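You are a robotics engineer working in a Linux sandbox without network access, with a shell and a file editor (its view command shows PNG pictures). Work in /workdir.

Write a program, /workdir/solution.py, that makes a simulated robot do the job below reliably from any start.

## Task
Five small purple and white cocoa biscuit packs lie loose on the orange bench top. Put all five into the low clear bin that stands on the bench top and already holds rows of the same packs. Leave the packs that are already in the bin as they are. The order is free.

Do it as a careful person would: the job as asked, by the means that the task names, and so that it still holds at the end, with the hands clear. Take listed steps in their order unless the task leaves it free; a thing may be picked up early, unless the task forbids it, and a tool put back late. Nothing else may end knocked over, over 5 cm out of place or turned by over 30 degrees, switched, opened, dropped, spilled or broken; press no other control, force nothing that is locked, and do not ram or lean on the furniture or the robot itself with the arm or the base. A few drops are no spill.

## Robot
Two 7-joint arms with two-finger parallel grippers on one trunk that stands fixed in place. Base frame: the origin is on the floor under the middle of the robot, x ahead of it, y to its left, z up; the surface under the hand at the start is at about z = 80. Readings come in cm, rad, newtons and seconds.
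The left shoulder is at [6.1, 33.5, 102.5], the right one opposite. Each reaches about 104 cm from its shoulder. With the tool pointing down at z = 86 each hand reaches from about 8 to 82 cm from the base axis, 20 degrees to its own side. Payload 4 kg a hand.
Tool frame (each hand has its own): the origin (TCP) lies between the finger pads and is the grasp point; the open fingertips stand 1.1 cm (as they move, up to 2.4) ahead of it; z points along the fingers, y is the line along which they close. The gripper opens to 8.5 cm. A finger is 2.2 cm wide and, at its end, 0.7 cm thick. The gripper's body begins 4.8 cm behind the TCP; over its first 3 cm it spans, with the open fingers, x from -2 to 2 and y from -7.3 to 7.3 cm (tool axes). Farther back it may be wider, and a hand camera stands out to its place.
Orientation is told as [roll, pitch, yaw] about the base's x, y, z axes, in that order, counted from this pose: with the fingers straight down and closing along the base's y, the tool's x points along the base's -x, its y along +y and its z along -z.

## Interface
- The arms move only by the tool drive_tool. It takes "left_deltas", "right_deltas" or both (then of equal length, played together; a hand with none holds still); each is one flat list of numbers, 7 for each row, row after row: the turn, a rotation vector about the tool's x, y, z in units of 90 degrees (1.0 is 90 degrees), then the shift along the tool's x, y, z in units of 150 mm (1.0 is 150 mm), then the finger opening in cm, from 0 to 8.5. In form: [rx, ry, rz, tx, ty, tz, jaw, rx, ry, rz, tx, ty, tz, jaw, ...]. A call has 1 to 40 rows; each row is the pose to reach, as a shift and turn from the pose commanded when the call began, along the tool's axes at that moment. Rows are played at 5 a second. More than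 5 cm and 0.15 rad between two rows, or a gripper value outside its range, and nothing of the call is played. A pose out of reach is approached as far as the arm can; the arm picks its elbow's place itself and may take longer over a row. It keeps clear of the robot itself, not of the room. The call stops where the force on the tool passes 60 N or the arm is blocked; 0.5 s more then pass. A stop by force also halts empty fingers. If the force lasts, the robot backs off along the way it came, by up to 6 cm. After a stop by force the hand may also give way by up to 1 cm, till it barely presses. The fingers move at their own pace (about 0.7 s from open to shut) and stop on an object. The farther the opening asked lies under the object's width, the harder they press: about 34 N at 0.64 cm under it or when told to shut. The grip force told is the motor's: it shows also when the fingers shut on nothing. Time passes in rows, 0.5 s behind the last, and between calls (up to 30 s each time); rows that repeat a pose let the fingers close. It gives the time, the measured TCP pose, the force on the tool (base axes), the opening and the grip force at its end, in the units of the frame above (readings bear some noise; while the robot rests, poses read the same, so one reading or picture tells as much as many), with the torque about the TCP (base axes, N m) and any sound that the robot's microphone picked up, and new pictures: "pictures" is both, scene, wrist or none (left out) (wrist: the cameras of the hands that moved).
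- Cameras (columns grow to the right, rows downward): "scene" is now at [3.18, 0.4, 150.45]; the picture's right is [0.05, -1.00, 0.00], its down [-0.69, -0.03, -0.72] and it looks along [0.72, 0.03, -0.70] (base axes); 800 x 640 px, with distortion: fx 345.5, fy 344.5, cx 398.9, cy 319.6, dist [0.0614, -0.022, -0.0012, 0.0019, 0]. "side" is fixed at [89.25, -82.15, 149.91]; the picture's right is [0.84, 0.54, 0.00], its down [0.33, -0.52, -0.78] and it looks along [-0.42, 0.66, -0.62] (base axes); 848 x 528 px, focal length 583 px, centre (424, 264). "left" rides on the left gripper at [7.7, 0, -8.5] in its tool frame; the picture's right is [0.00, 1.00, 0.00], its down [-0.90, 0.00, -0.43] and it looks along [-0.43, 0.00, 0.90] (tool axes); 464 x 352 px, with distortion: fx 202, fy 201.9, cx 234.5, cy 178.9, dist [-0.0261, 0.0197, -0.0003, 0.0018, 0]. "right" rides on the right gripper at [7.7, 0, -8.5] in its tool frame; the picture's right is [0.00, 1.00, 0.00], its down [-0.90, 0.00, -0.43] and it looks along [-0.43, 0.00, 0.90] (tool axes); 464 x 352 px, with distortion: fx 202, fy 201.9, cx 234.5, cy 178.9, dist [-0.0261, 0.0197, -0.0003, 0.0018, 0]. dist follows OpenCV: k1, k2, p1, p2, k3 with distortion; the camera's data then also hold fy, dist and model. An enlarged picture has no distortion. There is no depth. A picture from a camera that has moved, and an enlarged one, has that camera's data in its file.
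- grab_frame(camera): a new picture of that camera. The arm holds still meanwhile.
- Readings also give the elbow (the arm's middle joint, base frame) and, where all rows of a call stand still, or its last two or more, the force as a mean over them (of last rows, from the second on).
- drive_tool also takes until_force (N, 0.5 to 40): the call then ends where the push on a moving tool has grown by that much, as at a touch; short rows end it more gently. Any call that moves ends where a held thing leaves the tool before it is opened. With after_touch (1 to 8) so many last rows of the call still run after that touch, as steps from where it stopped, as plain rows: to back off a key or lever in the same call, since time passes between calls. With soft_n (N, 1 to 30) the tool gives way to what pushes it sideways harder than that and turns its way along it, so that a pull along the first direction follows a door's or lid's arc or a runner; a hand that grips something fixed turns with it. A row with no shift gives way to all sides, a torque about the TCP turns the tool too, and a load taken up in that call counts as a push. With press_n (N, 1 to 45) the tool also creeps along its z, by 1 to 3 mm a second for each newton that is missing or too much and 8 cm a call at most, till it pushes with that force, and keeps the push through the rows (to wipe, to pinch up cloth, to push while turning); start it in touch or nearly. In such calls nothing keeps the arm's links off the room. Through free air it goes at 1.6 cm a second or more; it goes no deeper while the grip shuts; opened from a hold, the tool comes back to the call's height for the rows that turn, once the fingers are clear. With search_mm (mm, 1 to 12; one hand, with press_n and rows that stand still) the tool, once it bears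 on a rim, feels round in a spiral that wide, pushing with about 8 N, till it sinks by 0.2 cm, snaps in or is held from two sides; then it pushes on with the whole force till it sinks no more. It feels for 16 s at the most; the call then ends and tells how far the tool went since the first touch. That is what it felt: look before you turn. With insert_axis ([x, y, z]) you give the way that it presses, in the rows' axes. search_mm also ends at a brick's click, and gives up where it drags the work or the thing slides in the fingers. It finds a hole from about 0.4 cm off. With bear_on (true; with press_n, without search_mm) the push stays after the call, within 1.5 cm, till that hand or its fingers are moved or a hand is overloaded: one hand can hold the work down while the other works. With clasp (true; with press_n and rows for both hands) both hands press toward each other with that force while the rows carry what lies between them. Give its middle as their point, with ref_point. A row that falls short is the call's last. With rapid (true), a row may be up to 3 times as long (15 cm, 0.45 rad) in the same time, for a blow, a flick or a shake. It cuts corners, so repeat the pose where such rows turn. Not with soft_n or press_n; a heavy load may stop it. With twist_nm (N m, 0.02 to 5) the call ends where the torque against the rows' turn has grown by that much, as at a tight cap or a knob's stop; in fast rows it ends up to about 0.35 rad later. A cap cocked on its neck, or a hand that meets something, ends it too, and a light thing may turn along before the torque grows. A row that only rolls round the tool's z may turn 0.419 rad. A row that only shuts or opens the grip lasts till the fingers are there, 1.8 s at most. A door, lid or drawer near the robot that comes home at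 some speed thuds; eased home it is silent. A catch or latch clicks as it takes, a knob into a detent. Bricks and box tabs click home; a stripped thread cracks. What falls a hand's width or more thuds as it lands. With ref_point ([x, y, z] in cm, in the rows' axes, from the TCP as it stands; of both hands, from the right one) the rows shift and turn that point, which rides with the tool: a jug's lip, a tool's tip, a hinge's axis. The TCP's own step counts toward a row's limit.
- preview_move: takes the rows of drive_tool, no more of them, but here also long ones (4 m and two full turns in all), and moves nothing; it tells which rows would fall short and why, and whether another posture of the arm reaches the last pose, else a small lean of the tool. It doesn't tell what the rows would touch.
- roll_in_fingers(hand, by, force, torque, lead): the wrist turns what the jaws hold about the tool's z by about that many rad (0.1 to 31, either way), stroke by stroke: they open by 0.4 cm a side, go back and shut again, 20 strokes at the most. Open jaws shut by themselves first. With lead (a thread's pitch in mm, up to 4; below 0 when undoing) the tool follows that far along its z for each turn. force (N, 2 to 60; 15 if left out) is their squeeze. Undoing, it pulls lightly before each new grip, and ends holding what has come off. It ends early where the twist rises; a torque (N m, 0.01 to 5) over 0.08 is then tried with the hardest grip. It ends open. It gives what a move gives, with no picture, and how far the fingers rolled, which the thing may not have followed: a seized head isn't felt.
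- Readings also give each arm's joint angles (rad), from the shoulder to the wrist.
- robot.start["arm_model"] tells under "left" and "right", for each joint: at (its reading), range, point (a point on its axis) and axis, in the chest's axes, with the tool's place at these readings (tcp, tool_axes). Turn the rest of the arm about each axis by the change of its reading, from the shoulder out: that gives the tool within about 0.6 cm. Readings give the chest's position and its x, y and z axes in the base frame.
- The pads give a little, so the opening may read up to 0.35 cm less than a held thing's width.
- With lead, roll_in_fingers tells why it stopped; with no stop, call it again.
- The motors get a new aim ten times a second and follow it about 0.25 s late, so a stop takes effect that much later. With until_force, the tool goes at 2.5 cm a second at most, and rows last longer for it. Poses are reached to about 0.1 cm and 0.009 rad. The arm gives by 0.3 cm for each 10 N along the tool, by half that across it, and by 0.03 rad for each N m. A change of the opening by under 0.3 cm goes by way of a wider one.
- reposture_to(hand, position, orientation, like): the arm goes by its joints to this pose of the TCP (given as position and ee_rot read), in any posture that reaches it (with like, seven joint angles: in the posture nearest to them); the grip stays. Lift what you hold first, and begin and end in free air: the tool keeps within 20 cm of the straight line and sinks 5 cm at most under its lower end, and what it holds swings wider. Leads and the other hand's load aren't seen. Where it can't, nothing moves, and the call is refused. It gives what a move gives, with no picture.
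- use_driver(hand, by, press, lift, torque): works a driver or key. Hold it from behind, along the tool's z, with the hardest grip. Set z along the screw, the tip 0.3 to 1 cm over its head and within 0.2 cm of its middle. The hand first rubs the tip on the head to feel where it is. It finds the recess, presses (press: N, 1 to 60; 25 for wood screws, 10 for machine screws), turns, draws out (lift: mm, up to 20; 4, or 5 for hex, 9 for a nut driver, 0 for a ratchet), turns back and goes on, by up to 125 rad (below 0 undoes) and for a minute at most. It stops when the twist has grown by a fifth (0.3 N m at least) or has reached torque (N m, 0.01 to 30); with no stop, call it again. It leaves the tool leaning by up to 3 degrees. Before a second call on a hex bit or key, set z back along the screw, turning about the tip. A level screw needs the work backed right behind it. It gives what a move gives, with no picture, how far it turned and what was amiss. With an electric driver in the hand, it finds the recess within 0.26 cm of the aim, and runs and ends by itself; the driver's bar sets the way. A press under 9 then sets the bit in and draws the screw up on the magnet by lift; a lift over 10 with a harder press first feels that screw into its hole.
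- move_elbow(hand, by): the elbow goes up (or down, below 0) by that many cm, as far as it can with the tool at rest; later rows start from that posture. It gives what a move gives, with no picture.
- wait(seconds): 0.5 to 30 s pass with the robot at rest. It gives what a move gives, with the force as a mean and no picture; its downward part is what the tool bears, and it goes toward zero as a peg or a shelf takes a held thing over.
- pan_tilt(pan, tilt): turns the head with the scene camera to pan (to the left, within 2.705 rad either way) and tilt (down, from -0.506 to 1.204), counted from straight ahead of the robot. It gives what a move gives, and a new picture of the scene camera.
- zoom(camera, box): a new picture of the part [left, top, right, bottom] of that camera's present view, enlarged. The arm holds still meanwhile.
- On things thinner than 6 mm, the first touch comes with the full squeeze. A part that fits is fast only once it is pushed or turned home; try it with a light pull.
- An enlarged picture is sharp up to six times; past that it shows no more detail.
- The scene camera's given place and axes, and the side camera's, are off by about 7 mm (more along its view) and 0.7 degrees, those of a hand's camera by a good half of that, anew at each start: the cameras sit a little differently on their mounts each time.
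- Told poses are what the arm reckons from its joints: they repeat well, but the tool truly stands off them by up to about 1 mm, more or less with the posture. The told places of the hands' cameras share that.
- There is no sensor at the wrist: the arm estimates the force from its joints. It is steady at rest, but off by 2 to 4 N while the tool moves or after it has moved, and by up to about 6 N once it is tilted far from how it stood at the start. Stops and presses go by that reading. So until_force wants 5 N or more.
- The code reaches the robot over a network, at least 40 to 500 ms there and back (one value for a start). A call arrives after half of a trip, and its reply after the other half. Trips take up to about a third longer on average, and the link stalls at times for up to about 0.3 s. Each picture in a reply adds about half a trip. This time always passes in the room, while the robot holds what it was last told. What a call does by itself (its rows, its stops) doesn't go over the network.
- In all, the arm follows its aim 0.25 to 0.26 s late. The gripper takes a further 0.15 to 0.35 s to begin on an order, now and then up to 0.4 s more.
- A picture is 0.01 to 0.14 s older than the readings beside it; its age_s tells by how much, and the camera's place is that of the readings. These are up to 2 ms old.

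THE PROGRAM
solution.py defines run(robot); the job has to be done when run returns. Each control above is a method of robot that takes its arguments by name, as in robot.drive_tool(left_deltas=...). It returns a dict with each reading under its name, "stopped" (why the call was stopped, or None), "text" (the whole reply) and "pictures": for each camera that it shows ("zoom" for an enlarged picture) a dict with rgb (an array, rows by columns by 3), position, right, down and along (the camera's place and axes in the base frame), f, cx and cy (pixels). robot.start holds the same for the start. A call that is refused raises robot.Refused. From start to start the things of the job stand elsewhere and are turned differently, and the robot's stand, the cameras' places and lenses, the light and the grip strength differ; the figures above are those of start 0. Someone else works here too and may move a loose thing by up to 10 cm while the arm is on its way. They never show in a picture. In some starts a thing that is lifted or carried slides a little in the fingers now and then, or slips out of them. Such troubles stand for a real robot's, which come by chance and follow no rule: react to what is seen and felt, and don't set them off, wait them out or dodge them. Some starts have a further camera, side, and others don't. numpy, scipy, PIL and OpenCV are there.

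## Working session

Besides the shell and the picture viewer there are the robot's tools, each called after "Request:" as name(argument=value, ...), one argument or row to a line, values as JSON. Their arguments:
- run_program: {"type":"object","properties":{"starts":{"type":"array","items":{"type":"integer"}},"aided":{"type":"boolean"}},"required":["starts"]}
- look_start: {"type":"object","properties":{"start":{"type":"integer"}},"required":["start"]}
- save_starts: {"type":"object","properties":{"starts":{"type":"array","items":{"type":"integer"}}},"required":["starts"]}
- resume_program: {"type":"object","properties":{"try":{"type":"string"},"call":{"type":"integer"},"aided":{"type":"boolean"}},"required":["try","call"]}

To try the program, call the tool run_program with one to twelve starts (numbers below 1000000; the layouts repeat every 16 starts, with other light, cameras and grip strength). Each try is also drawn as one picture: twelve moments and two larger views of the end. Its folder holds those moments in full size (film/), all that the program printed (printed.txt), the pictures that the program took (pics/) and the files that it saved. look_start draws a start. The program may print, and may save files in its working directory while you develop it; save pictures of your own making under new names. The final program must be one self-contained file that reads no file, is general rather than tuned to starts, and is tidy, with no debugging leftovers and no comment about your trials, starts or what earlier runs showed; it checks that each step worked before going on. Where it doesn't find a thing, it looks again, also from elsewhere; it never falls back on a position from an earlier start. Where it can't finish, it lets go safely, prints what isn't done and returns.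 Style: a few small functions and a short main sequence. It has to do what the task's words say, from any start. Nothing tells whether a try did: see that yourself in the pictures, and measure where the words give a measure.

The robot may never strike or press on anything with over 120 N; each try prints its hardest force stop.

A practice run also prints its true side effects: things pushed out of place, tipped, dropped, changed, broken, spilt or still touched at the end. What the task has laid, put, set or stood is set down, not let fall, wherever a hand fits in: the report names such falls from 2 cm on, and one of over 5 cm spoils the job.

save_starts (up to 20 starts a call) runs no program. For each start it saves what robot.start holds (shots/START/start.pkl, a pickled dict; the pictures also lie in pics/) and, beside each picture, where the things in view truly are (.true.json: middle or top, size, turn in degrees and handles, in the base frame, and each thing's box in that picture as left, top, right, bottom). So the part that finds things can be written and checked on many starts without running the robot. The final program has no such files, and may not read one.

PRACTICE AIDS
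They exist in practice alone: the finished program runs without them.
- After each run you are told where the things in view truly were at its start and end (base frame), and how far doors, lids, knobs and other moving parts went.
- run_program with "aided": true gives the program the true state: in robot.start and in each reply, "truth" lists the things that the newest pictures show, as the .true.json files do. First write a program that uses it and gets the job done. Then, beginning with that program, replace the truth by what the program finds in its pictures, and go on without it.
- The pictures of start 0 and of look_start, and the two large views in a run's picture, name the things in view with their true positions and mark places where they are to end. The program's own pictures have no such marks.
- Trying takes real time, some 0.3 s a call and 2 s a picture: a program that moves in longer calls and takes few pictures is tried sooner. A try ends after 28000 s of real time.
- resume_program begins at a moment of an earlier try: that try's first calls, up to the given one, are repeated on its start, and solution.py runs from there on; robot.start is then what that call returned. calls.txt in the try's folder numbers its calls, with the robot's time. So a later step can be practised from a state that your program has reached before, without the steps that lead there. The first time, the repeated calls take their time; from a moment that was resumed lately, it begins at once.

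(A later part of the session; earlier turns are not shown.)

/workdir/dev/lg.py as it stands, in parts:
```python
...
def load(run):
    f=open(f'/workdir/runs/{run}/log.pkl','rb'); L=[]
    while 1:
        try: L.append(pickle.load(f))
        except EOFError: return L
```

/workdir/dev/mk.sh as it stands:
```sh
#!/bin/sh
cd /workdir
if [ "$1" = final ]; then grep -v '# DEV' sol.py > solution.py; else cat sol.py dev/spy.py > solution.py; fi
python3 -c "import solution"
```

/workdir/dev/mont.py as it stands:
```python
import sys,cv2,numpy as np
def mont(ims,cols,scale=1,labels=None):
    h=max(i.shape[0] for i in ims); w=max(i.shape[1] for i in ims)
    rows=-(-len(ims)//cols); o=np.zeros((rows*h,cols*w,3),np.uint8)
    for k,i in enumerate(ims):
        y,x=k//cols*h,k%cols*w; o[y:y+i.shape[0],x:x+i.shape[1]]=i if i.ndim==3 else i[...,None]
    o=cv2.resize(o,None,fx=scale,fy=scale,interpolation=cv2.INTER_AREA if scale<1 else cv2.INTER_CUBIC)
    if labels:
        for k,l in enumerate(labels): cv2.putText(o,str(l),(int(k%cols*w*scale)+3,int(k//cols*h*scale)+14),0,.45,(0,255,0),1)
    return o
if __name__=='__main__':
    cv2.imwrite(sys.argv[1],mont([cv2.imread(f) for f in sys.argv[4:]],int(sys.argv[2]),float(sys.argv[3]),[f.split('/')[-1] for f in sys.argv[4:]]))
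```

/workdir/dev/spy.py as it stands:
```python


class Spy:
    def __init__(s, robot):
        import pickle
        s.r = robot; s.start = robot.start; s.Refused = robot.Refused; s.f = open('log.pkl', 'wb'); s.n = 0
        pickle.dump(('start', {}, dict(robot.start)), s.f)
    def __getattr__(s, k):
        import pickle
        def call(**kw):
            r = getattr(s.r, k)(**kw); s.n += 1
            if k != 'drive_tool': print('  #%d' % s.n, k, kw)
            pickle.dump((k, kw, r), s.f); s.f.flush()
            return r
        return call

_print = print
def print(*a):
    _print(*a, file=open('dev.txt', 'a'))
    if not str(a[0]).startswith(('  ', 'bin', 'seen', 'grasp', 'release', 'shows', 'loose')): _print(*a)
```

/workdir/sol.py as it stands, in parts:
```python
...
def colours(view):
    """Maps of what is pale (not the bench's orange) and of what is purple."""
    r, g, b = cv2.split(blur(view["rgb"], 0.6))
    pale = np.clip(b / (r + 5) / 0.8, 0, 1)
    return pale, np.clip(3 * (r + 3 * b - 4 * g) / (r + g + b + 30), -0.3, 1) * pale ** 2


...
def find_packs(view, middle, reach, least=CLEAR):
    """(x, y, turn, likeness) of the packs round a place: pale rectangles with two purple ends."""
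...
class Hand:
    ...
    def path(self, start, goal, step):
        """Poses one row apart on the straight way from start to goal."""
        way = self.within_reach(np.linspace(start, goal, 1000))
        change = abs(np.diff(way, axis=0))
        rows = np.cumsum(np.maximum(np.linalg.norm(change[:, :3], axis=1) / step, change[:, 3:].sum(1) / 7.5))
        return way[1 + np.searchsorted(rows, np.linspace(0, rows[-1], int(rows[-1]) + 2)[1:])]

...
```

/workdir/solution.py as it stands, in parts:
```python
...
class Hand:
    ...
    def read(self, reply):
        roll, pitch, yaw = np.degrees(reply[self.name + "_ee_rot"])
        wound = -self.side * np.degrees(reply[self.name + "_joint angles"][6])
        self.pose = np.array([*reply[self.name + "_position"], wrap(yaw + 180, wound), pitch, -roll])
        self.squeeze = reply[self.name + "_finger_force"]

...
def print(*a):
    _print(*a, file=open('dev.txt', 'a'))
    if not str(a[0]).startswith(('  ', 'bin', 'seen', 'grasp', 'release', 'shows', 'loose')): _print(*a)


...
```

Request:
run_program(
  starts=[0,1,15],
  aided=true,
)

```text
start 0: the program ran to its end; ended at 321 s after 171 calls; force stops 0; side effects: cocoa was dropped, not set down; cocoa was dropped, not set down; cocoa biscuit pack was let fall 11 cm into its place; cocoa biscuit pack was let fall 14 cm into its place; picture: runs/014_start0/film.png
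truly, at the start (base frame, cm): cocoa biscuit pack middle [70.1, -37.9, 81.0], turned -66.0 degrees; biscuit bin middle [63.1, -8.8, 85.7], turned -123.0 degrees; cocoa biscuit pack middle [70.0, 20.0, 81.0], turned -90.0 degrees; cocoa biscuit pack middle [61.0, 30.0, 81.0], turned -90.0 degrees; cocoa biscuit pack middle [45.3, 37.5, 81.0], turned -49.0 degrees; cocoa biscuit pack middle [54.3, -44.1, 81.0], turned 43.0 degrees; cocoa biscuit pack middle [47.1, -7.7, 82.7], turned 147.0 degrees; cocoa biscuit pack middle [49.3, -9.1, 82.7], turned 147.0 degrees; cocoa biscuit pack middle [44.8, -6.2, 82.7], turned 147.0 degrees; cocoa biscuit pack middle [51.6, -10.6, 82.7], turned 147.0 degrees; cocoa biscuit pack middle [53.9, -12.1, 82.6], turned 147.0 degrees; cocoa biscuit pack middle [56.4, -13.7, 82.3], turned 147.0 degrees; cocoa biscuit pack middle [51.3, -1.2, 82.7], turned 147.0 degrees; cocoa biscuit pack middle [53.5, -2.7, 82.7], turned 147.0 degrees; cocoa biscuit pack middle [49.1, 0.3, 82.7], turned 147.0 degrees; cocoa biscuit pack middle [55.8, -4.1, 82.7], turned 147.0 degrees
truly, at the end (base frame, cm): cocoa biscuit pack middle [66.4, -19.3, 81.5]; biscuit bin middle [63.1, -8.8, 85.7], turned -123.0 degrees; cocoa biscuit pack middle [69.7, -13.0, 81.4]; cocoa biscuit pack middle [77.2, -13.0, 81.5]; cocoa biscuit pack middle [73.6, -18.8, 81.5]; cocoa biscuit pack middle [73.2, -6.5, 81.4]
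truly, parts that move: left bench drawer slides from 0 (shut) to 380 (open) mm: 0 at the start, 0 to 0 on the way, 0 at the end; scan key slides from 0 (shut) to 2 (open) mm: -0 at the start, -0 to -0 on the way, -0 at the end; right bench drawer slides from 0 (shut) to 380 (open) mm: 0 at the start, 0 to 0 on the way, 0 at the end
offset left [0.376, 0.031, 0.047]
offset right [-0.056, -0.3, -0.161]
Looking again: the pack has moved
TEST DROP 0 1 [69.05, 16.57, 97.05]
Looking again: the left hand did not arrive (the held thing left the tool (test))
TEST DROP 2 1 [73.06, -19.17, 97.01]
Looking again: the pack was lost on the way
A pack has slipped into the bin; it stays as it lies.
TEST DROP 4 3 [67.53, -19.48, 93.04]
Looking again: the right hand did not arrive (the held thing left the tool (test))
A pack has slipped into the bin; it stays as it lies.
All packs lie in the bin.

start 1: the program ran to its end; ended at 283 s after 158 calls; force stops 0; side effects: cocoa was dropped, not set down; cocoa biscuit pack was let fall 14 cm into its place; picture: runs/014_start1/film.png
truly, at the start (base frame, cm): cocoa biscuit pack middle [70.1, -42.0, 81.0], turned -94.0 degrees; biscuit bin middle [70.1, -6.5, 85.7], turned 89.0 degrees; cocoa biscuit pack middle [75.0, 15.0, 81.0], turned -90.0 degrees; cocoa biscuit pack middle [66.0, 25.0, 81.0], turned -90.0 degrees; cocoa biscuit pack middle [50.0, 30.0, 81.0], turned 115.0 degrees; cocoa biscuit pack middle [77.6, -54.1, 81.0], turned -98.0 degrees
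truly, at the end (base frame, cm): cocoa biscuit pack middle [54.8, -9.8, 81.6]; biscuit bin middle [70.1, -6.5, 85.7], turned 89.0 degrees; cocoa biscuit pack middle [55.3, -1.7, 81.4]; cocoa biscuit pack middle [62.9, 2.2, 81.5]; cocoa biscuit pack middle [61.2, -7.3, 81.4]; cocoa biscuit pack middle [62.3, -13.2, 81.6]
truly, parts that move: left bench drawer slides from 0 (shut) to 380 (open) mm: 0 at the start, 0 to 0 on the way, 0 at the end; scan key slides from 0 (shut) to 2 (open) mm: -0 at the start, -0 to -0 on the way, -0 at the end; right bench drawer slides from 0 (shut) to 380 (open) mm: 0 at the start, 0 to 0 on the way, 0 at the end
offset left [-0.209, -0.09, 0.299]
offset right [0.345, 0.06, -0.234]
TEST DROP 0 1 [62.95, -0.8, 96.87]
Looking again: the left hand did not arrive (the held thing left the tool (test))
A pack has slipped into the bin; it stays as it lies.
TEST DROP 1 1 [67.34, 3.08, 96.89]
Looking again: the left hand did not arrive (the held thing left the tool (test))
Looking again: the pack has moved
All packs lie in the bin.

start 15: the program ran to its end; ended at 290 s after 151 calls; force stops 0; side effects: cocoa was dropped, not set down; cocoa was dropped, not set down; cocoa biscuit pack was let fall 10 cm into its place; cocoa biscuit pack was let fall 14 cm into its place; picture: runs/014_start15/film.png
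truly, at the start (base frame, cm): cocoa biscuit pack middle [62.9, -22.1, 81.0], turned -96.0 degrees; biscuit bin middle [71.0, -1.0, 85.7], turned -90.0 degrees; cocoa biscuit pack middle [80.0, 25.0, 81.0], turned -90.0 degrees; cocoa biscuit pack middle [71.0, 35.0, 81.0], turned -90.0 degrees; cocoa biscuit pack middle [57.3, 27.1, 81.0], turned 53.0 degrees; cocoa biscuit pack middle [81.6, -46.2, 81.0], turned -174.0 degrees; cocoa biscuit pack middle [54.3, -8.8, 82.7], turned 180.0 degrees; cocoa biscuit pack middle [56.9, -8.8, 82.7], turned 180.0 degrees; cocoa biscuit pack middle [59.6, -8.8, 82.7], turned 180.0 degrees; cocoa biscuit pack middle [54.3, -1.0, 82.7], turned -180.0 degrees; cocoa biscuit pack middle [62.3, -8.8, 82.7], turned 180.0 degrees; cocoa biscuit pack middle [57.0, -1.0, 82.7], turned -180.0 degrees; cocoa biscuit pack middle [54.3, 6.7, 82.7], turned -180.0 degrees; cocoa biscuit pack middle [59.6, -1.1, 82.7], turned -180.0 degrees; cocoa biscuit pack middle [65.1, -8.8, 82.6], turned 180.0 degrees; cocoa biscuit pack middle [57.0, 6.7, 82.7], turned -180.0 degrees
truly, at the end (base frame, cm): cocoa biscuit pack middle [78.4, -0.2, 81.5]; biscuit bin middle [71.0, -1.0, 85.7], turned -90.0 degrees; cocoa biscuit pack middle [85.5, 2.6, 81.4]; cocoa biscuit pack middle [85.4, -4.5, 81.4]; cocoa biscuit pack middle [78.0, 5.2, 81.5]; cocoa biscuit pack middle [79.3, -7.2, 81.4]
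truly, parts that move: left bench drawer slides from 0 (shut) to 380 (open) mm: 0 at the start, 0 to 0 on the way, 0 at the end; scan key slides from 0 (shut) to 2 (open) mm: -0 at the start, -0 to -0 on the way, -0 at the end; right bench drawer slides from 0 (shut) to 380 (open) mm: 0 at the start, 0 to 0 on the way, 0 at the end
offset left [-0.163, -0.0, -0.077]
offset right [-0.084, 0.03, -0.173]
TEST DROP 0 1 [75.44, 10.2, 97.06]
Looking again: the left hand did not arrive (the held thing left the tool (test))
TEST DROP 2 1 [77.82, 2.66, 97.12]
Looking again: the left hand did not arrive (the held thing left the tool (test))
A pack has slipped into the bin; it stays as it lies.
TEST DROP 4 3 [77.81, -0.92, 92.08]
Looking again: the right hand did not arrive (the held thing left the tool (test))
A pack has slipped into the bin; it stays as it lies.
All packs lie in the bin.
```

```bash
cd /workdir && dev/mk.sh final && wc -l solution.py && md5sum solution.py && grep -n -i "DEV\|Spy\|truth\|pickle\|open(\|TEST\|start [0-9]" solution.py; grep -n "print(" solution.py; grep -n "#" solution.py | grep -v -- "-----"; python3 -m pyflakes solution.py 2>&1 | head; python3 - <<'E'
import ast,re
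s=open('/workdir/solution.py').read(); t=ast.parse(s)
for n in ast.walk(t):
    if isinstance(n,ast.FunctionDef) and len(re.findall(r'\b'+n.name+r'\b',s))<2: print('unused',n.name)
for n in set(re.findall(r'\b[A-Z][A-Z_]{2,}\b',s)):
    if len(re.findall(r'\b'+n+r'\b',s))<2: print('once',n)
E
sed -n '/^def shows_pack/,/^def bin_scorer/p;/^def run/,$p' solution.py
```

```text
699 solution.py
98d3e549088db5f0f3ea1a1bb189cc68  solution.py
26:OPEN, TIGHTEST = 8.5, 1.8
484:        for jaw in (self.jaw, self.jaw - 0.6, TIGHTEST):
486:                self.set_jaw(max(jaw, TIGHTEST))
568:                print("A pack has slipped into the bin; it stays as it lies.")
684:        print(f"Not done: {left} of the packs could not be laid in the bin." if left else "All packs lie in the bin.")
697:            print("Looking again:", trouble)
17:PACK = np.array([3.8, 2.9, 1.05])       # half sizes
18:BIN = np.array([19.35, 12.0])           # half sizes, to the middle of the walls
20:STOCK_ALONG = [-8.0, -5.0, -2.0, 1.0, 3.5]      # side profile of the packs already in the bin
27:ACROSS, END_TO_END = (7.4, 3.0), (8.2, 4.0)     # opening and grip; the packs are soft bags
31:CLEAR, FAINT = 0.28, 0.16               # least likeness of a pack in full view, and of one partly hidden
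401:        self.failed = []        # poses that did not work out
528:        self.stowed = []        # (along, across, turn, height) in the bin
529:        self.tried = []         # (hand, pack)
python3.13: No module named pyflakes
unused run
once ZYX
once CHAIN_APPROX_SIMPLE
once RETR_EXTERNAL
def shows_pack(view, middle):
    """Whether a pack covers the bench round a place."""
    share = (sample(view, colours(view)[0], middle + grid(range(-2, 3), range(-2, 3), [1])) > 0.7).mean()
    return share > 0.4


def bin_scorer(view, near):
def run(robot):
    job = Job(robot)
    for _ in range(4 * PACK_COUNT):
        try:
            if not job.loose:
                job.survey()
            if not job.loose:
                break
            job.transfer(*job.choose())
        except (Setback, robot.Refused) as trouble:
            print("Looking again:", trouble)
            job.loose = []
    job.finish()
```

Request:
run_program(
  starts=[100,101,102,103,104,105,106,107,108,109,110,111],
)

```text
start 100: the program ran to its end; ended at 200 s after 105 calls; force stops 0; side effects: none; picture: runs/015_start100/film.png
truly, at the start (base frame, cm): cocoa biscuit pack middle [45.7, -55.3, 81.0], turned 165.0 degrees; biscuit bin middle [71.6, -11.3, 85.7], turned -114.0 degrees; cocoa biscuit pack middle [75.0, 15.0, 81.0], turned -90.0 degrees; cocoa biscuit pack middle [66.0, 25.0, 81.0], turned -90.0 degrees; cocoa biscuit pack middle [52.6, 30.8, 81.0], turned -63.0 degrees; cocoa biscuit pack middle [75.5, -43.1, 81.0], turned 82.0 degrees; cocoa biscuit pack middle [59.5, 2.6, 82.7], turned 156.0 degrees; cocoa biscuit pack middle [61.9, 1.5, 82.7], turned 156.0 degrees; cocoa biscuit pack middle [56.4, -4.5, 82.7], turned 156.0 degrees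; cocoa biscuit pack middle [64.4, 0.4, 82.7], turned 156.0 degrees; cocoa biscuit pack middle [58.8, -5.6, 82.7], turned 156.0 degrees; cocoa biscuit pack middle [53.1, -11.6, 82.7], turned 156.0 degrees; cocoa biscuit pack middle [61.2, -6.7, 82.7], turned 156.0 degrees; cocoa biscuit pack middle [66.8, -0.6, 82.7], turned 156.0 degrees; cocoa biscuit pack middle [55.6, -12.7, 82.7], turned 156.0 degrees; cocoa biscuit pack middle [63.7, -7.7, 82.7], turned 156.0 degrees
truly, at the end (base frame, cm): cocoa biscuit pack middle [76.1, -20.1, 81.5]; biscuit bin middle [71.6, -11.3, 85.7], turned -114.0 degrees; cocoa biscuit pack middle [79.0, -13.9, 81.4]; cocoa biscuit pack middle [86.8, -14.7, 81.4]; cocoa biscuit pack middle [84.0, -20.7, 81.4]; cocoa biscuit pack middle [82.5, -7.9, 81.4]
truly, parts that move: left bench drawer slides from 0 (shut) to 380 (open) mm: 0 at the start, 0 to 0 on the way, 0 at the end; scan key slides from 0 (shut) to 2 (open) mm: -0 at the start, -0 to -0 on the way, -0 at the end; right bench drawer slides from 0 (shut) to 380 (open) mm: 0 at the start, 0 to 0 on the way, 0 at the end
All packs lie in the bin.

start 101: the program ran to its end; ended at 211 s after 116 calls; force stops 0; side effects: none; picture: runs/015_start101/film.png
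truly, at the start (base frame, cm): cocoa biscuit pack middle [46.7, -26.3, 81.0], turned 43.0 degrees; biscuit bin middle [59.3, -1.0, 85.7], turned -85.0 degrees; cocoa biscuit pack middle [70.0, 20.0, 81.0], turned -90.0 degrees; cocoa biscuit pack middle [61.0, 30.0, 81.0], turned -90.0 degrees; cocoa biscuit pack middle [54.8, 41.6, 81.0], turned -92.0 degrees; cocoa biscuit pack middle [63.0, -49.1, 81.0], turned -176.0 degrees; cocoa biscuit pack middle [43.3, -10.2, 82.7], turned -175.0 degrees; cocoa biscuit pack middle [45.9, -10.0, 82.7], turned -175.0 degrees; cocoa biscuit pack middle [42.7, -2.4, 82.7], turned -175.0 degrees; cocoa biscuit pack middle [48.6, -9.7, 82.7], turned -175.0 degrees; cocoa biscuit pack middle [45.3, -2.2, 82.7], turned -175.0 degrees; cocoa biscuit pack middle [51.3, -9.4, 82.7], turned -175.0 degrees; cocoa biscuit pack middle [48.0, -2.0, 82.7], turned -175.0 degrees; cocoa biscuit pack middle [50.6, -1.7, 82.7], turned -175.0 degrees; cocoa biscuit pack middle [42.0, 5.3, 82.7], turned -175.0 degrees; cocoa biscuit pack middle [54.0, -9.3, 82.6], turned -175.0 degrees
truly, at the end (base frame, cm): cocoa biscuit pack middle [74.7, -2.5, 81.4]; biscuit bin middle [59.3, -1.0, 85.7], turned -85.0 degrees; cocoa biscuit pack middle [67.7, 6.0, 81.5]; cocoa biscuit pack middle [74.2, 3.7, 81.4]; cocoa biscuit pack middle [68.8, -7.7, 81.5]; cocoa biscuit pack middle [67.1, -0.2, 81.4]
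truly, parts that move: scan key slides from 0 (shut) to 2 (open) mm: -0 at the start, -0 to -0 on the way, -0 at the end; right bench drawer slides from 0 (shut) to 380 (open) mm: 0 at the start, 0 to 0 on the way, 0 at the end; left bench drawer slides from 0 (shut) to 380 (open) mm: 0 at the start, 0 to 0 on the way, 0 at the end
Looking again: the pack has moved
All packs lie in the bin.

start 102: the program ran to its end; ended at 186 s after 103 calls; force stops 0; side effects: none; picture: runs/015_start102/film.png
truly, at the start (base frame, cm): cocoa biscuit pack middle [70.8, -34.6, 81.0], turned 127.0 degrees; biscuit bin middle [73.4, -13.6, 85.7], turned -87.0 degrees; cocoa biscuit pack middle [75.0, 15.0, 81.0], turned -90.0 degrees; cocoa biscuit pack middle [66.0, 25.0, 81.0], turned -90.0 degrees; cocoa biscuit pack middle [56.3, 36.4, 81.0], turned 81.0 degrees; cocoa biscuit pack middle [75.4, -46.2, 81.0], turned 165.0 degrees; cocoa biscuit pack middle [56.4, -6.7, 82.7], turned -177.0 degrees; cocoa biscuit pack middle [59.0, -6.6, 82.7], turned -177.0 degrees; cocoa biscuit pack middle [61.6, -6.4, 82.7], turned -177.0 degrees; cocoa biscuit pack middle [64.3, -6.2, 82.7], turned -177.0 degrees; cocoa biscuit pack middle [67.1, -6.1, 82.6], turned -177.0 degrees; cocoa biscuit pack middle [56.7, -14.4, 82.7], turned -177.0 degrees
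truly, at the end (base frame, cm): cocoa biscuit pack middle [88.4, -16.3, 81.7]; biscuit bin middle [73.4, -13.6, 85.7], turned -87.0 degrees; cocoa biscuit pack middle [81.2, -12.3, 81.4]; cocoa biscuit pack middle [88.3, -9.7, 81.5]; cocoa biscuit pack middle [82.9, -19.6, 81.4]; cocoa biscuit pack middle [82.2, -5.7, 81.5]
truly, parts that move: left bench drawer slides from 0 (shut) to 380 (open) mm: 0 at the start, 0 to 0 on the way, 0 at the end; scan key slides from 0 (shut) to 2 (open) mm: -0 at the start, -0 to -0 on the way, -0 at the end; right bench drawer slides from 0 (shut) to 380 (open) mm: 0 at the start, 0 to 0 on the way, 0 at the end
All packs lie in the bin.

start 103: the program ran to its end; ended at 241 s after 129 calls; force stops 0; side effects: none; picture: runs/015_start103/film.png
truly, at the start (base frame, cm): cocoa biscuit pack middle [51.2, -42.4, 81.0], turned 85.0 degrees; biscuit bin middle [60.8, -6.2, 85.7], turned -116.0 degrees; cocoa biscuit pack middle [75.0, 20.0, 81.0], turned -90.0 degrees; cocoa biscuit pack middle [66.0, 30.0, 81.0], turned -90.0 degrees; cocoa biscuit pack middle [47.5, 19.9, 81.0], turned -168.0 degrees; cocoa biscuit pack middle [70.8, -40.1, 81.0], turned 164.0 degrees; cocoa biscuit pack middle [42.3, -5.9, 82.7], turned 154.0 degrees; cocoa biscuit pack middle [44.7, -7.1, 82.7], turned 154.0 degrees; cocoa biscuit pack middle [47.2, -8.2, 82.7], turned 154.0 degrees; cocoa biscuit pack middle [49.6, -9.4, 82.7], turned 154.0 degrees; cocoa biscuit pack middle [52.1, -10.7, 82.6], turned 154.0 degrees; cocoa biscuit pack middle [45.8, 1.1, 82.7], turned 154.0 degrees; cocoa biscuit pack middle [48.2, -0.1, 82.7], turned 154.0 degrees; cocoa biscuit pack middle [50.5, -1.3, 82.7], turned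 154.0 degrees; cocoa biscuit pack middle [49.2, 8.1, 82.7], turned 154.0 degrees; cocoa biscuit pack middle [54.7, -11.9, 82.3], turned 154.0 degrees
truly, at the end (base frame, cm): cocoa biscuit pack middle [71.5, -3.5, 81.6]; biscuit bin middle [60.8, -6.2, 85.7], turned -116.0 degrees; cocoa biscuit pack middle [75.8, -10.2, 81.4]; cocoa biscuit pack middle [67.7, -9.6, 81.5]; cocoa biscuit pack middle [73.2, -15.6, 81.4]; cocoa biscuit pack middle [65.0, -16.2, 81.4]
truly, parts that move: left bench drawer slides from 0 (shut) to 380 (open) mm: 0 at the start, 0 to 0 on the way, 0 at the end; right bench drawer slides from 0 (shut) to 380 (open) mm: 0 at the start, 0 to 0 on the way, 0 at the end; scan key slides from 0 (shut) to 2 (open) mm: -0 at the start, -0 to -0 on the way, -0 at the end
Looking again: the pack has moved
All packs lie in the bin.

start 104: the program ran to its end; ended at 223 s after 117 calls; force stops 0; side effects: none; picture: runs/015_start104/film.png
truly, at the start (base frame, cm): cocoa biscuit pack middle [60.6, -22.0, 81.0], turned 24.0 degrees; biscuit bin middle [59.4, 2.9, 85.7], turned -92.0 degrees; cocoa biscuit pack middle [70.0, 25.0, 81.0], turned -90.0 degrees; cocoa biscuit pack middle [61.0, 35.0, 81.0], turned -90.0 degrees; cocoa biscuit pack middle [56.7, 45.5, 81.0], turned -63.0 degrees; cocoa biscuit pack middle [79.5, -26.2, 81.0], turned 93.0 degrees; cocoa biscuit pack middle [43.0, 11.2, 82.7], turned 178.0 degrees; cocoa biscuit pack middle [45.6, 11.1, 82.7], turned 178.0 degrees; cocoa biscuit pack middle [48.3, 11.0, 82.7], turned 178.0 degrees; cocoa biscuit pack middle [51.0, 11.0, 82.7], turned 178.0 degrees; cocoa biscuit pack middle [53.7, 10.9, 82.6], turned 178.0 degrees; cocoa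 biscuit pack middle [42.7, 3.5, 82.7], turned 178.0 degrees; cocoa biscuit pack middle [42.4, -4.3, 82.7], turned 178.0 degrees; cocoa biscuit pack middle [45.4, 3.4, 82.7], turned 178.0 degrees; cocoa biscuit pack middle [45.1, -4.4, 82.7], turned 178.0 degrees; cocoa biscuit pack middle [48.0, 3.2, 82.7], turned 178.0 degrees
truly, at the end (base frame, cm): cocoa biscuit pack middle [67.2, 2.8, 81.5]; biscuit bin middle [59.4, 2.9, 85.7], turned -92.0 degrees; cocoa biscuit pack middle [68.0, -4.4, 81.5]; cocoa biscuit pack middle [74.3, 5.9, 81.5]; cocoa biscuit pack middle [68.3, 9.7, 81.6]; cocoa biscuit pack middle [74.0, -0.8, 81.3]
truly, parts that move: right bench drawer slides from 0 (shut) to 380 (open) mm: 0 at the start, 0 to 0 on the way, 0 at the end; scan key slides from 0 (shut) to 2 (open) mm: -0 at the start, -0 to -0 on the way, -0 at the end; left bench drawer slides from 0 (shut) to 380 (open) mm: 0 at the start, 0 to 0 on the way, 0 at the end
Looking again: the pack has moved
All packs lie in the bin.

start 105: the program ran to its end; ended at 219 s after 117 calls; force stops 0; side effects: none; picture: runs/015_start105/film.png
truly, at the start (base frame, cm): cocoa biscuit pack middle [58.4, -47.0, 81.0], turned 56.0 degrees; biscuit bin middle [70.7, -9.6, 85.7], turned 101.0 degrees; cocoa biscuit pack middle [80.0, 20.0, 81.0], turned -90.0 degrees; cocoa biscuit pack middle [71.0, 30.0, 81.0], turned -90.0 degrees; cocoa biscuit pack middle [52.4, 23.7, 81.0], turned 42.0 degrees; cocoa biscuit pack middle [84.8, -44.9, 81.0], turned 104.0 degrees; cocoa biscuit pack middle [70.1, -9.7, 81.4], turned 11.0 degrees; cocoa biscuit pack middle [71.5, -17.4, 81.4], turned 11.0 degrees; cocoa biscuit pack middle [68.7, -2.1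, 81.4], turned 10.0 degrees; cocoa biscuit pack middle [73.7, -9.0, 82.3], turned 11.0 degrees; cocoa biscuit pack middle [75.1, -16.6, 82.3], turned 11.0 degrees; cocoa biscuit pack middle [72.2, -1.4, 82.3], turned 10.0 degrees
truly, at the end (base frame, cm): cocoa biscuit pack middle [56.4, -15.2, 81.5]; biscuit bin middle [70.7, -9.6, 85.7], turned 101.0 degrees; cocoa biscuit pack middle [55.1, -9.3, 81.5]; cocoa biscuit pack middle [62.8, -11.5, 81.4]; cocoa biscuit pack middle [63.5, -18.6, 81.5]; cocoa biscuit pack middle [60.6, -4.7, 81.4]
truly, parts that move: left bench drawer slides from 0 (shut) to 380 (open) mm: 0 at the start, 0 to 0 on the way, 0 at the end; right bench drawer slides from 0 (shut) to 380 (open) mm: 0 at the start, 0 to 0 on the way, 0 at the end; scan key slides from 0 (shut) to 2 (open) mm: -0 at the start, -0 to -0 on the way, -0 at the end
Looking again: the pack has moved
All packs lie in the bin.

start 106: the program ran to its end; ended at 302 s after 142 calls; force stops 0; side effects: none; picture: runs/015_start106/film.png
truly, at the start (base frame, cm): cocoa biscuit pack middle [65.3, -26.1, 81.0], turned -99.0 degrees; biscuit bin middle [68.2, -6.0, 85.7], turned -84.0 degrees; cocoa biscuit pack middle [70.0, 20.0, 81.0], turned -90.0 degrees; cocoa biscuit pack middle [61.0, 30.0, 81.0], turned -90.0 degrees; cocoa biscuit pack middle [74.0, 33.3, 81.0], turned -104.0 degrees; cocoa biscuit pack middle [68.6, -36.3, 81.0], turned -87.0 degrees; cocoa biscuit pack middle [52.3, -15.4, 82.7], turned -175.0 degrees; cocoa biscuit pack middle [51.6, -7.6, 82.7], turned -174.0 degrees; cocoa biscuit pack middle [50.8, 0.1, 82.7], turned -174.0 degrees; cocoa biscuit pack middle [53.5, 0.3, 82.7], turned -174.0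 degrees; cocoa biscuit pack middle [55.0, -15.2, 82.7], turned -175.0 degrees; cocoa biscuit pack middle [54.2, -7.4, 82.7], turned -174.0 degrees; cocoa biscuit pack middle [56.1, 0.6, 82.7], turned -174.0 degrees; cocoa biscuit pack middle [57.6, -14.8, 82.7], turned -175.0 degrees; cocoa biscuit pack middle [58.8, 0.9, 82.7], turned -174.0 degrees; cocoa biscuit pack middle [56.9, -7.2, 82.7], turned -174.0 degrees
truly, at the end (base frame, cm): cocoa biscuit pack middle [78.0, -12.2, 81.4]; biscuit bin middle [68.2, -6.0, 85.7], turned -84.0 degrees; cocoa biscuit pack middle [76.1, -5.3, 81.4]; cocoa biscuit pack middle [83.5, -7.5, 81.5]; cocoa biscuit pack middle [83.1, -1.3, 81.4]; cocoa biscuit pack middle [76.7, 2.1, 81.4]
truly, parts that move: left bench drawer slides from 0 (shut) to 380 (open) mm: 0 at the start, 0 to 0 on the way, 0 at the end; scan key slides from 0 (shut) to 2 (open) mm: -0 at the start, -0 to -0 on the way, -0 at the end; right bench drawer slides from 0 (shut) to 380 (open) mm: 0 at the start, 0 to 0 on the way, 0 at the end
Looking again: the pack is no longer there
Looking again: the pack is no longer there
Looking again: the pack is no longer there
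All packs lie in the bin.

start 107: the program ran to its end; ended at 189 s after 105 calls; force stops 0; side effects: none; picture: runs/015_start107/film.png
truly, at the start (base frame, cm): cocoa biscuit pack middle [58.8, -31.7, 81.0], turned 20.0 degrees; biscuit bin middle [61.1, -9.7, 85.7], turned -78.0 degrees; cocoa biscuit pack middle [70.0, 20.0, 81.0], turned -90.0 degrees; cocoa biscuit pack middle [61.0, 30.0, 81.0], turned -90.0 degrees; cocoa biscuit pack middle [57.1, 14.9, 81.0], turned 157.0 degrees; cocoa biscuit pack middle [85.3, -41.8, 81.0], turned -89.0 degrees; cocoa biscuit pack middle [46.4, -20.9, 82.7], turned -168.0 degrees; cocoa biscuit pack middle [49.1, -20.4, 82.7], turned -168.0 degrees; cocoa biscuit pack middle [44.8, -13.3, 82.7], turned -167.0 degrees; cocoa biscuit pack middle [51.7, -19.7, 82.7], turned -168.0 degrees; cocoa biscuit pack middle [47.4, -12.8, 82.7], turned -167.0 degrees; cocoa biscuit pack middle [50.0, -12.2, 82.7], turned -167.0 degrees; cocoa biscuit pack middle [54.3, -19.1, 82.7], turned -168.0 degrees; cocoa biscuit pack middle [52.6, -11.6, 82.7], turned -167.0 degrees; cocoa biscuit pack middle [43.1, -5.8, 82.7], turned -167.0 degrees; cocoa biscuit pack middle [48.3, -4.6, 82.7], turned -167.0 degrees
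truly, at the end (base frame, cm): cocoa biscuit pack middle [71.1, -14.8, 81.5]; biscuit bin middle [61.1, -9.7, 85.7], turned -78.0 degrees; cocoa biscuit pack middle [68.5, -7.9, 81.5]; cocoa biscuit pack middle [75.0, -3.5, 81.4]; cocoa biscuit pack middle [76.6, -9.5, 81.4]; cocoa biscuit pack middle [67.8, -0.8, 81.4]
truly, parts that move: left bench drawer slides from 0 (shut) to 380 (open) mm: 0 at the start, 0 to 0 on the way, 0 at the end; scan key slides from 0 (shut) to 2 (open) mm: -0 at the start, -0 to -0 on the way, -0 at the end; right bench drawer slides from 0 (shut) to 380 (open) mm: 0 at the start, 0 to 0 on the way, 0 at the end
All packs lie in the bin.

start 108: the program ran to its end; ended at 200 s after 103 calls; force stops 0; side effects: none; picture: runs/015_start108/film.png
truly, at the start (base frame, cm): cocoa biscuit pack middle [42.8, -28.7, 81.0], turned -157.0 degrees; biscuit bin middle [55.7, -1.4, 85.7], turned -86.0 degrees; cocoa biscuit pack middle [70.0, 25.0, 81.0], turned -90.0 degrees; cocoa biscuit pack middle [61.0, 35.0, 81.0], turned -90.0 degrees; cocoa biscuit pack middle [49.1, 27.9, 81.0], turned 65.0 degrees; cocoa biscuit pack middle [84.5, -28.7, 81.0], turned 138.0 degrees; cocoa biscuit pack middle [39.6, -10.4, 82.7], turned -176.0 degrees; cocoa biscuit pack middle [42.3, -10.2, 82.7], turned -176.0 degrees; cocoa biscuit pack middle [44.9, -10.0, 82.7], turned -176.0 degrees; cocoa biscuit pack middle [39.0, -2.6, 82.7], turned -175.0 degrees; cocoa biscuit pack middle [41.7, -2.5, 82.7], turned -175.0 degrees; cocoa biscuit pack middle [47.6, -9.8, 82.7], turned -176.0 degrees; cocoa biscuit pack middle [44.4, -2.3, 82.7], turned -175.0 degrees; cocoa biscuit pack middle [43.8, 5.5, 82.7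], turned -175.0 degrees; cocoa biscuit pack middle [41.1, 5.3, 82.7], turned -175.0 degrees; cocoa biscuit pack middle [46.4, 5.7, 82.7], turned -175.0 degrees
truly, at the end (base frame, cm): cocoa biscuit pack middle [63.1, 6.8, 81.4]; biscuit bin middle [55.7, -1.4, 85.7], turned -86.0 degrees; cocoa biscuit pack middle [70.7, 2.7, 81.4]; cocoa biscuit pack middle [63.1, -0.5, 81.5]; cocoa biscuit pack middle [71.0, -3.1, 81.4]; cocoa biscuit pack middle [64.5, -7.5, 81.4]
truly, parts that move: left bench drawer slides from 0 (shut) to 380 (open) mm: 0 at the start, 0 to 0 on the way, 0 at the end; right bench drawer slides from 0 (shut) to 380 (open) mm: 0 at the start, 0 to 0 on the way, 0 at the end; scan key slides from 0 (shut) to 2 (open) mm: -0 at the start, -0 to -0 on the way, -0 at the end
All packs lie in the bin.

start 109: the program ran to its end; ended at 205 s after 115 calls; force stops 0; side effects: none; picture: runs/015_start109/film.png
truly, at the start (base frame, cm): cocoa biscuit pack middle [47.3, -29.2, 81.0], turned -141.0 degrees; biscuit bin middle [73.4, -6.3, 85.7], turned 103.0 degrees; cocoa biscuit pack middle [75.0, 25.0, 81.0], turned -90.0 degrees; cocoa biscuit pack middle [66.0, 35.0, 81.0], turned -90.0 degrees; cocoa biscuit pack middle [53.8, 38.0, 81.0], turned -9.0 degrees; cocoa biscuit pack middle [74.4, -35.9, 81.0], turned -112.0 degrees
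truly, at the end (base frame, cm): cocoa biscuit pack middle [67.1, -15.4, 81.5]; biscuit bin middle [73.4, -6.3, 85.7], turned 103.0 degrees; cocoa biscuit pack middle [58.0, -7.1, 81.4]; cocoa biscuit pack middle [66.0, -8.2, 81.5]; cocoa biscuit pack middle [59.5, -13.5, 81.4]; cocoa biscuit pack middle [63.8, -1.6, 81.4]
truly, parts that move: left bench drawer slides from 0 (shut) to 380 (open) mm: 0 at the start, 0 to 0 on the way, 0 at the end; scan key slides from 0 (shut) to 2 (open) mm: -0 at the start, -0 to -0 on the way, -0 at the end; right bench drawer slides from 0 (shut) to 380 (open) mm: 0 at the start, 0 to 0 on the way, 0 at the end
Looking again: the pack has moved
All packs lie in the bin.

start 110: the program ran to its end; ended at 205 s after 104 calls; force stops 0; side effects: none; picture: runs/015_start110/film.png
truly, at the start (base frame, cm): cocoa biscuit pack middle [44.9, -45.9, 81.0], turned 105.0 degrees; biscuit bin middle [53.2, -10.8, 85.7], turned -95.0 degrees; cocoa biscuit pack middle [70.0, 20.0, 81.0], turned -90.0 degrees; cocoa biscuit pack middle [61.0, 30.0, 81.0], turned -90.0 degrees; cocoa biscuit pack middle [47.4, 41.7, 81.0], turned -114.0 degrees; cocoa biscuit pack middle [62.6, -31.4, 81.0], turned 162.0 degrees; cocoa biscuit pack middle [35.8, -17.0, 82.7], turned 174.0 degrees; cocoa biscuit pack middle [38.5, -17.3, 82.7], turned 174.0 degrees; cocoa biscuit pack middle [36.6, -9.2, 82.7], turned 175.0 degrees; cocoa biscuit pack middle [39.2, -9.5, 82.7], turned 175.0 degrees; cocoa biscuit pack middle [41.1, -17.5, 82.7], turned 174.0 degrees; cocoa biscuit pack middle [41.9, -9.8, 82.7], turned 175.0 degrees; cocoa biscuit pack middle [43.8, -17.7, 82.7], turned 174.0 degrees; cocoa biscuit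 pack middle [44.5, -10.0, 82.7], turned 175.0 degrees; cocoa biscuit pack middle [37.3, -1.5, 82.7], turned 175.0 degrees; cocoa biscuit pack middle [46.6, -18.0, 82.6], turned 174.0 degrees
truly, at the end (base frame, cm): cocoa biscuit pack middle [62.0, -4.1, 81.5]; biscuit bin middle [53.2, -10.8, 85.7], turned -95.0 degrees; cocoa biscuit pack middle [60.8, -11.5, 81.5]; cocoa biscuit pack middle [68.4, -9.4, 81.4]; cocoa biscuit pack middle [68.0, -15.5, 81.4]; cocoa biscuit pack middle [60.8, -18.7, 81.5]
truly, parts that move: left bench drawer slides from 0 (shut) to 380 (open) mm: 0 at the start, 0 to 0 on the way, 0 at the end; right bench drawer slides from 0 (shut) to 380 (open) mm: 0 at the start, 0 to 0 on the way, 0 at the end; scan key slides from 0 (shut) to 2 (open) mm: -0 at the start, -0 to -0 on the way, -0 at the end
All packs lie in the bin.

start 111: the program ran to its end; ended at 202 s after 104 calls; force stops 0; side effects: none; picture: runs/015_start111/film.png
truly, at the start (base frame, cm): cocoa biscuit pack middle [62.9, -22.1, 81.0], turned -96.0 degrees; biscuit bin middle [71.0, -1.0, 85.7], turned -90.0 degrees; cocoa biscuit pack middle [80.0, 25.0, 81.0], turned -90.0 degrees; cocoa biscuit pack middle [71.0, 35.0, 81.0], turned -90.0 degrees; cocoa biscuit pack middle [57.3, 27.1, 81.0], turned 53.0 degrees; cocoa biscuit pack middle [81.6, -46.2, 81.0], turned -174.0 degrees; cocoa biscuit pack middle [54.3, 6.7, 82.7], turned -180.0 degrees; cocoa biscuit pack middle [54.3, -8.8, 82.7], turned 180.0 degrees; cocoa biscuit pack middle [57.0, 6.7, 82.7], turned -180.0 degrees; cocoa biscuit pack middle [54.3, -1.0, 82.7], turned -180.0 degrees; cocoa biscuit pack middle [56.9, -8.8, 82.7], turned 180.0 degrees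; cocoa biscuit pack middle [59.6, 6.7, 82.7], turned -180.0 degrees; cocoa biscuit pack middle [57.0, -1.0, 82.7], turned -180.0 degrees; cocoa biscuit pack middle [59.6, -8.8, 82.7], turned 180.0 degrees; cocoa biscuit pack middle [62.3, 6.8, 82.7], turned -180.0 degrees; cocoa biscuit pack middle [59.6, -1.1, 82.7], turned -180.0 degrees
truly, at the end (base frame, cm): cocoa biscuit pack middle [79.7, 6.5, 81.5]; biscuit bin middle [71.0, -1.0, 85.7], turned -90.0 degrees; cocoa biscuit pack middle [85.7, 2.4, 81.4]; cocoa biscuit pack middle [78.7, -1.0, 81.4]; cocoa biscuit pack middle [86.0, -4.3, 81.4]; cocoa biscuit pack middle [80.0, -8.3, 81.5]
truly, parts that move: left bench drawer slides from 0 (shut) to 380 (open) mm: 0 at the start, 0 to 0 on the way, 0 at the end; scan key slides from 0 (shut) to 2 (open) mm: -0 at the start, -0 to -0 on the way, -0 at the end; right bench drawer slides from 0 (shut) to 380 (open) mm: 0 at the start, 0 to 0 on the way, 0 at the end
All packs lie in the bin.
```

```bash
cd /workdir && ls runs/015_start106/pics | grep png | tr '\n' ' '; sed -n 1,14p runs/015_start106/calls.txt | cut -c1-160; cat runs/015_start106/pics/$(ls runs/015_start106/pics | grep json | sed -n 14p) | head -c 700
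```

```text
000_left.png 000_right.png 000_scene.png 000_side.png 001_left.png 002_right.png 003_scene.png 008_zoom.png 009_zoom.png 010_zoom.png 011_zoom.png 012_zoom.png 015_left.png 017_left.png 021_left.png 024_left.png 029_zoom.png 038_left.png 042_left.png 045_left.png 048_left.png 054_zoom.png 062_left.png 064_left.png 068_left.png 071_left.png 077_zoom.png 085_left.png 089_right.png 093_right.png 095_right.png 100_zoom.png 107_right.png 110_right.png 113_right.png 117_zoom.png 118_zoom.png 119_zoom.png 120_zoom.png 123_right.png 126_right.png 129_right.png 132_zoom.png 133_zoom.png 134_zoom.png 135_zoom.png 138_right.png 141_right.png 144_right.png 147_zoom.png 148_zoom.png 149_zoom.png 150_zoom.png 153_left.png 156_left.png 158_left.png 163_zoom.png 170_left.png 172_zoom.png 173_zoom.png 174_zoom.png 175_zoom.png 1 0.2 s grab_frame
2 0.9 s grab_frame
3 2.6 s pan_tilt
4 8.4 s drive_tool
5 14.2 s drive_tool
6 14.6 s zoom
7 15.6 s zoom
8 16.6 s zoom
9 17.5 s zoom
10 19.2 s zoom
11 24.5 s drive_tool
12 24.8 s grab_frame
13 29.2 s drive_tool
14 29.6 s grab_frame
{"position": [74.75, 19.11, 107.85], "right": [-0.003, -1.0, 0.0068], "down": [-1.0, 0.003, 0.0039], "along": [-0.0039, -0.0068, -1.0], "f": 202.0, "cx": 234.5, "cy": 178.9, "fy": 201.9, "dist": [-0.0261, 0.0197, -0.0003, 0.0018, 0], "model": "radial", "age_s": 0.13}
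```

View /workdir/runs/015_start106/film.png

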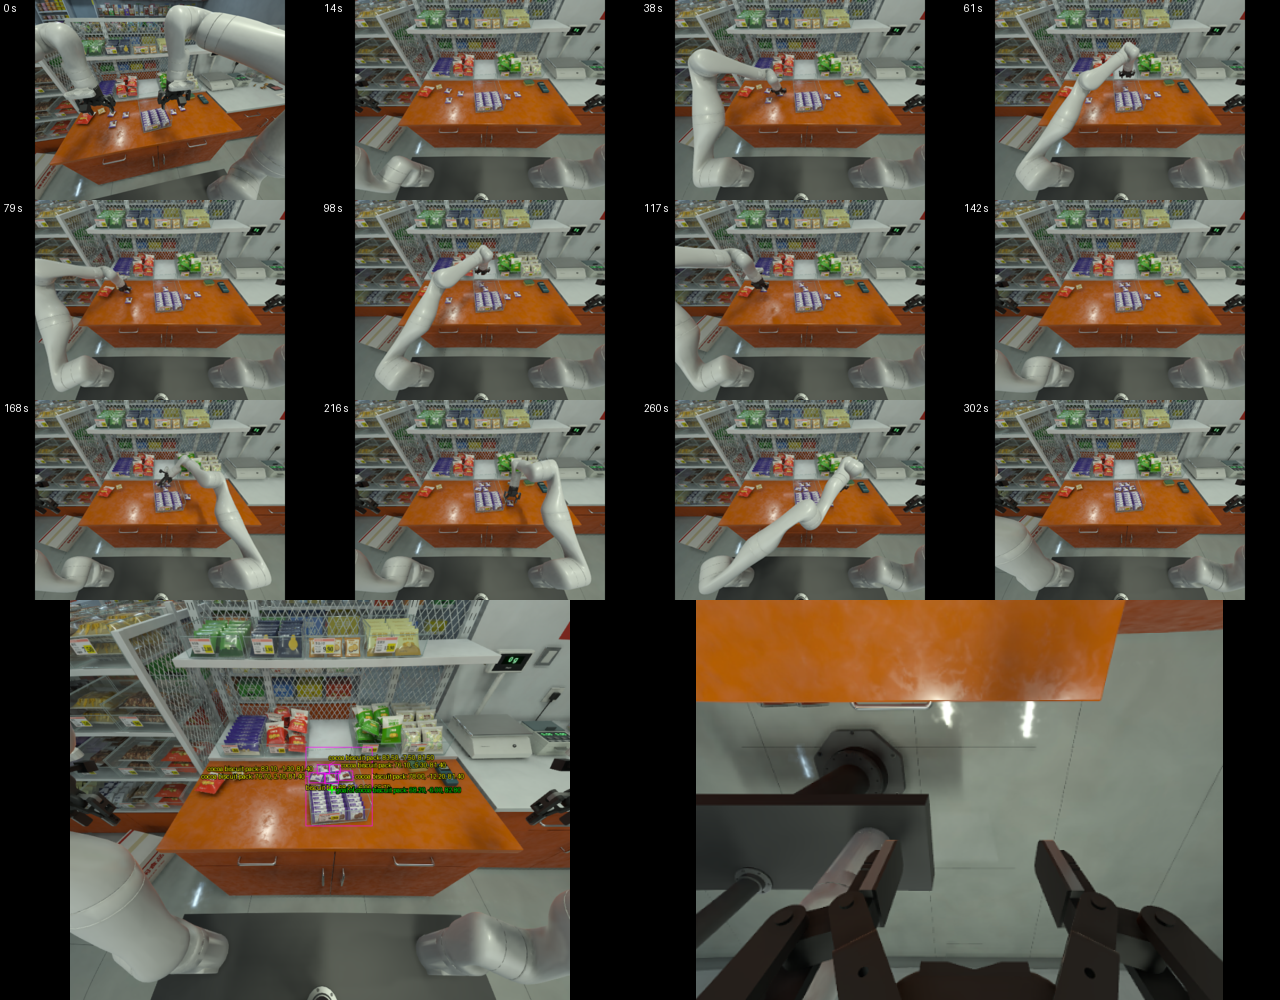

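```bash
cd /workdir && cat > dev/pics.py <<'E'
import sys,json,glob; sys.path[:0]=['/workdir','/workdir/dev']
import numpy as np, cv2
from mont import mont
from sol import *
def pic(run,n):
    f=glob.glob(f'/workdir/runs/{run}/pics/{n:03d}_*.png')[0]; v=json.load(open(f[:-3]+'json'))
    v={k:np.array(x) if isinstance(x,list) else x for k,x in v.items()}; v['rgb']=cv2.imread(f)[...,::-1].copy(); return v
if __name__=='__main__':
    ims=[]
    for n in map(int,sys.argv[2].split(',')):
        v=pic(sys.argv[1],n); print(n,v['position'],v['along'],np.round(find_packs(v,eval(sys.argv[3]),10,0.05)[:2],2).tolist())
        pa,pu=colours(v); ims+=[v['rgb'][...,::-1],np.uint8(pa*255),np.uint8(np.clip(pu,0,1)*255)]
    cv2.imwrite('/workdir/v/a.png',mont(ims[:9],3))
E
python3 dev/pics.py 015_start106 110,113,129,123,126,138,141,144,153,156,158 "(65.3,-26.1)"
```

```text
110 [ 72.17 -28.11 107.16] [-0.1796  0.0234 -0.9834] [[65.2, -26.6, 172.0, 0.56], [75.3, -16.1, 4.0, 0.21]]
113 [ 75.79 -27.96  91.92] [-0.7088  0.0951 -0.699 ] [[75.3, -16.1, 0.0, 0.19], [57.6, -27.3, 168.0, 0.12]]
129 [ 68.44 -28.83  87.18] [-0.7621  0.108  -0.6385] [[57.3, -27.3, 172.0, 0.13]]
123 [ 64.03 -28.76 107.13] [-0.1817  0.0255 -0.983 ] [[57.3, -27.5, 172.0, 0.33], [75.3, -16.1, 4.0, 0.21]]
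126 [ 68.29 -28.87  90.98] [-0.7669  0.1077 -0.6326] [[57.2, -27.4, 168.0, 0.23], [58.6, -17.8, 4.0, 0.08]]
138 [ 64.01 -28.84 107.22] [-0.1805  0.0282 -0.9832] [[57.3, -27.5, 172.0, 0.32], [75.3, -16.1, 4.0, 0.21]]
141 [ 68.37 -28.91  91.09] [-0.7627  0.1088 -0.6376] [[57.2, -27.3, 168.0, 0.25], [55.3, -17.8, 0.0, 0.13]]
144 [ 68.48 -28.81  87.12] [-0.7631  0.1023 -0.6381] [[57.3, -27.4, 172.0, 0.13]]
153 [ 61.52 -27.9  108.23] [ 0.0373 -0.0728 -0.9966] [[57.3, -27.5, 172.0, 0.31], [75.3, -16.1, 4.0, 0.21]]
156 [ 60.19 -26.92  97.62] [ 0.0015 -0.0098 -1.    ] [[57.2, -27.4, 172.0, 0.35], [55.3, -17.4, 0.0, 0.21]]
158 [ 60.39 -27.    93.51] [-0.0125 -0.0021 -0.9999] [[57.2, -27.4, 172.0, 0.3], [60.9, -17.3, 0.0, 0.19]]
```

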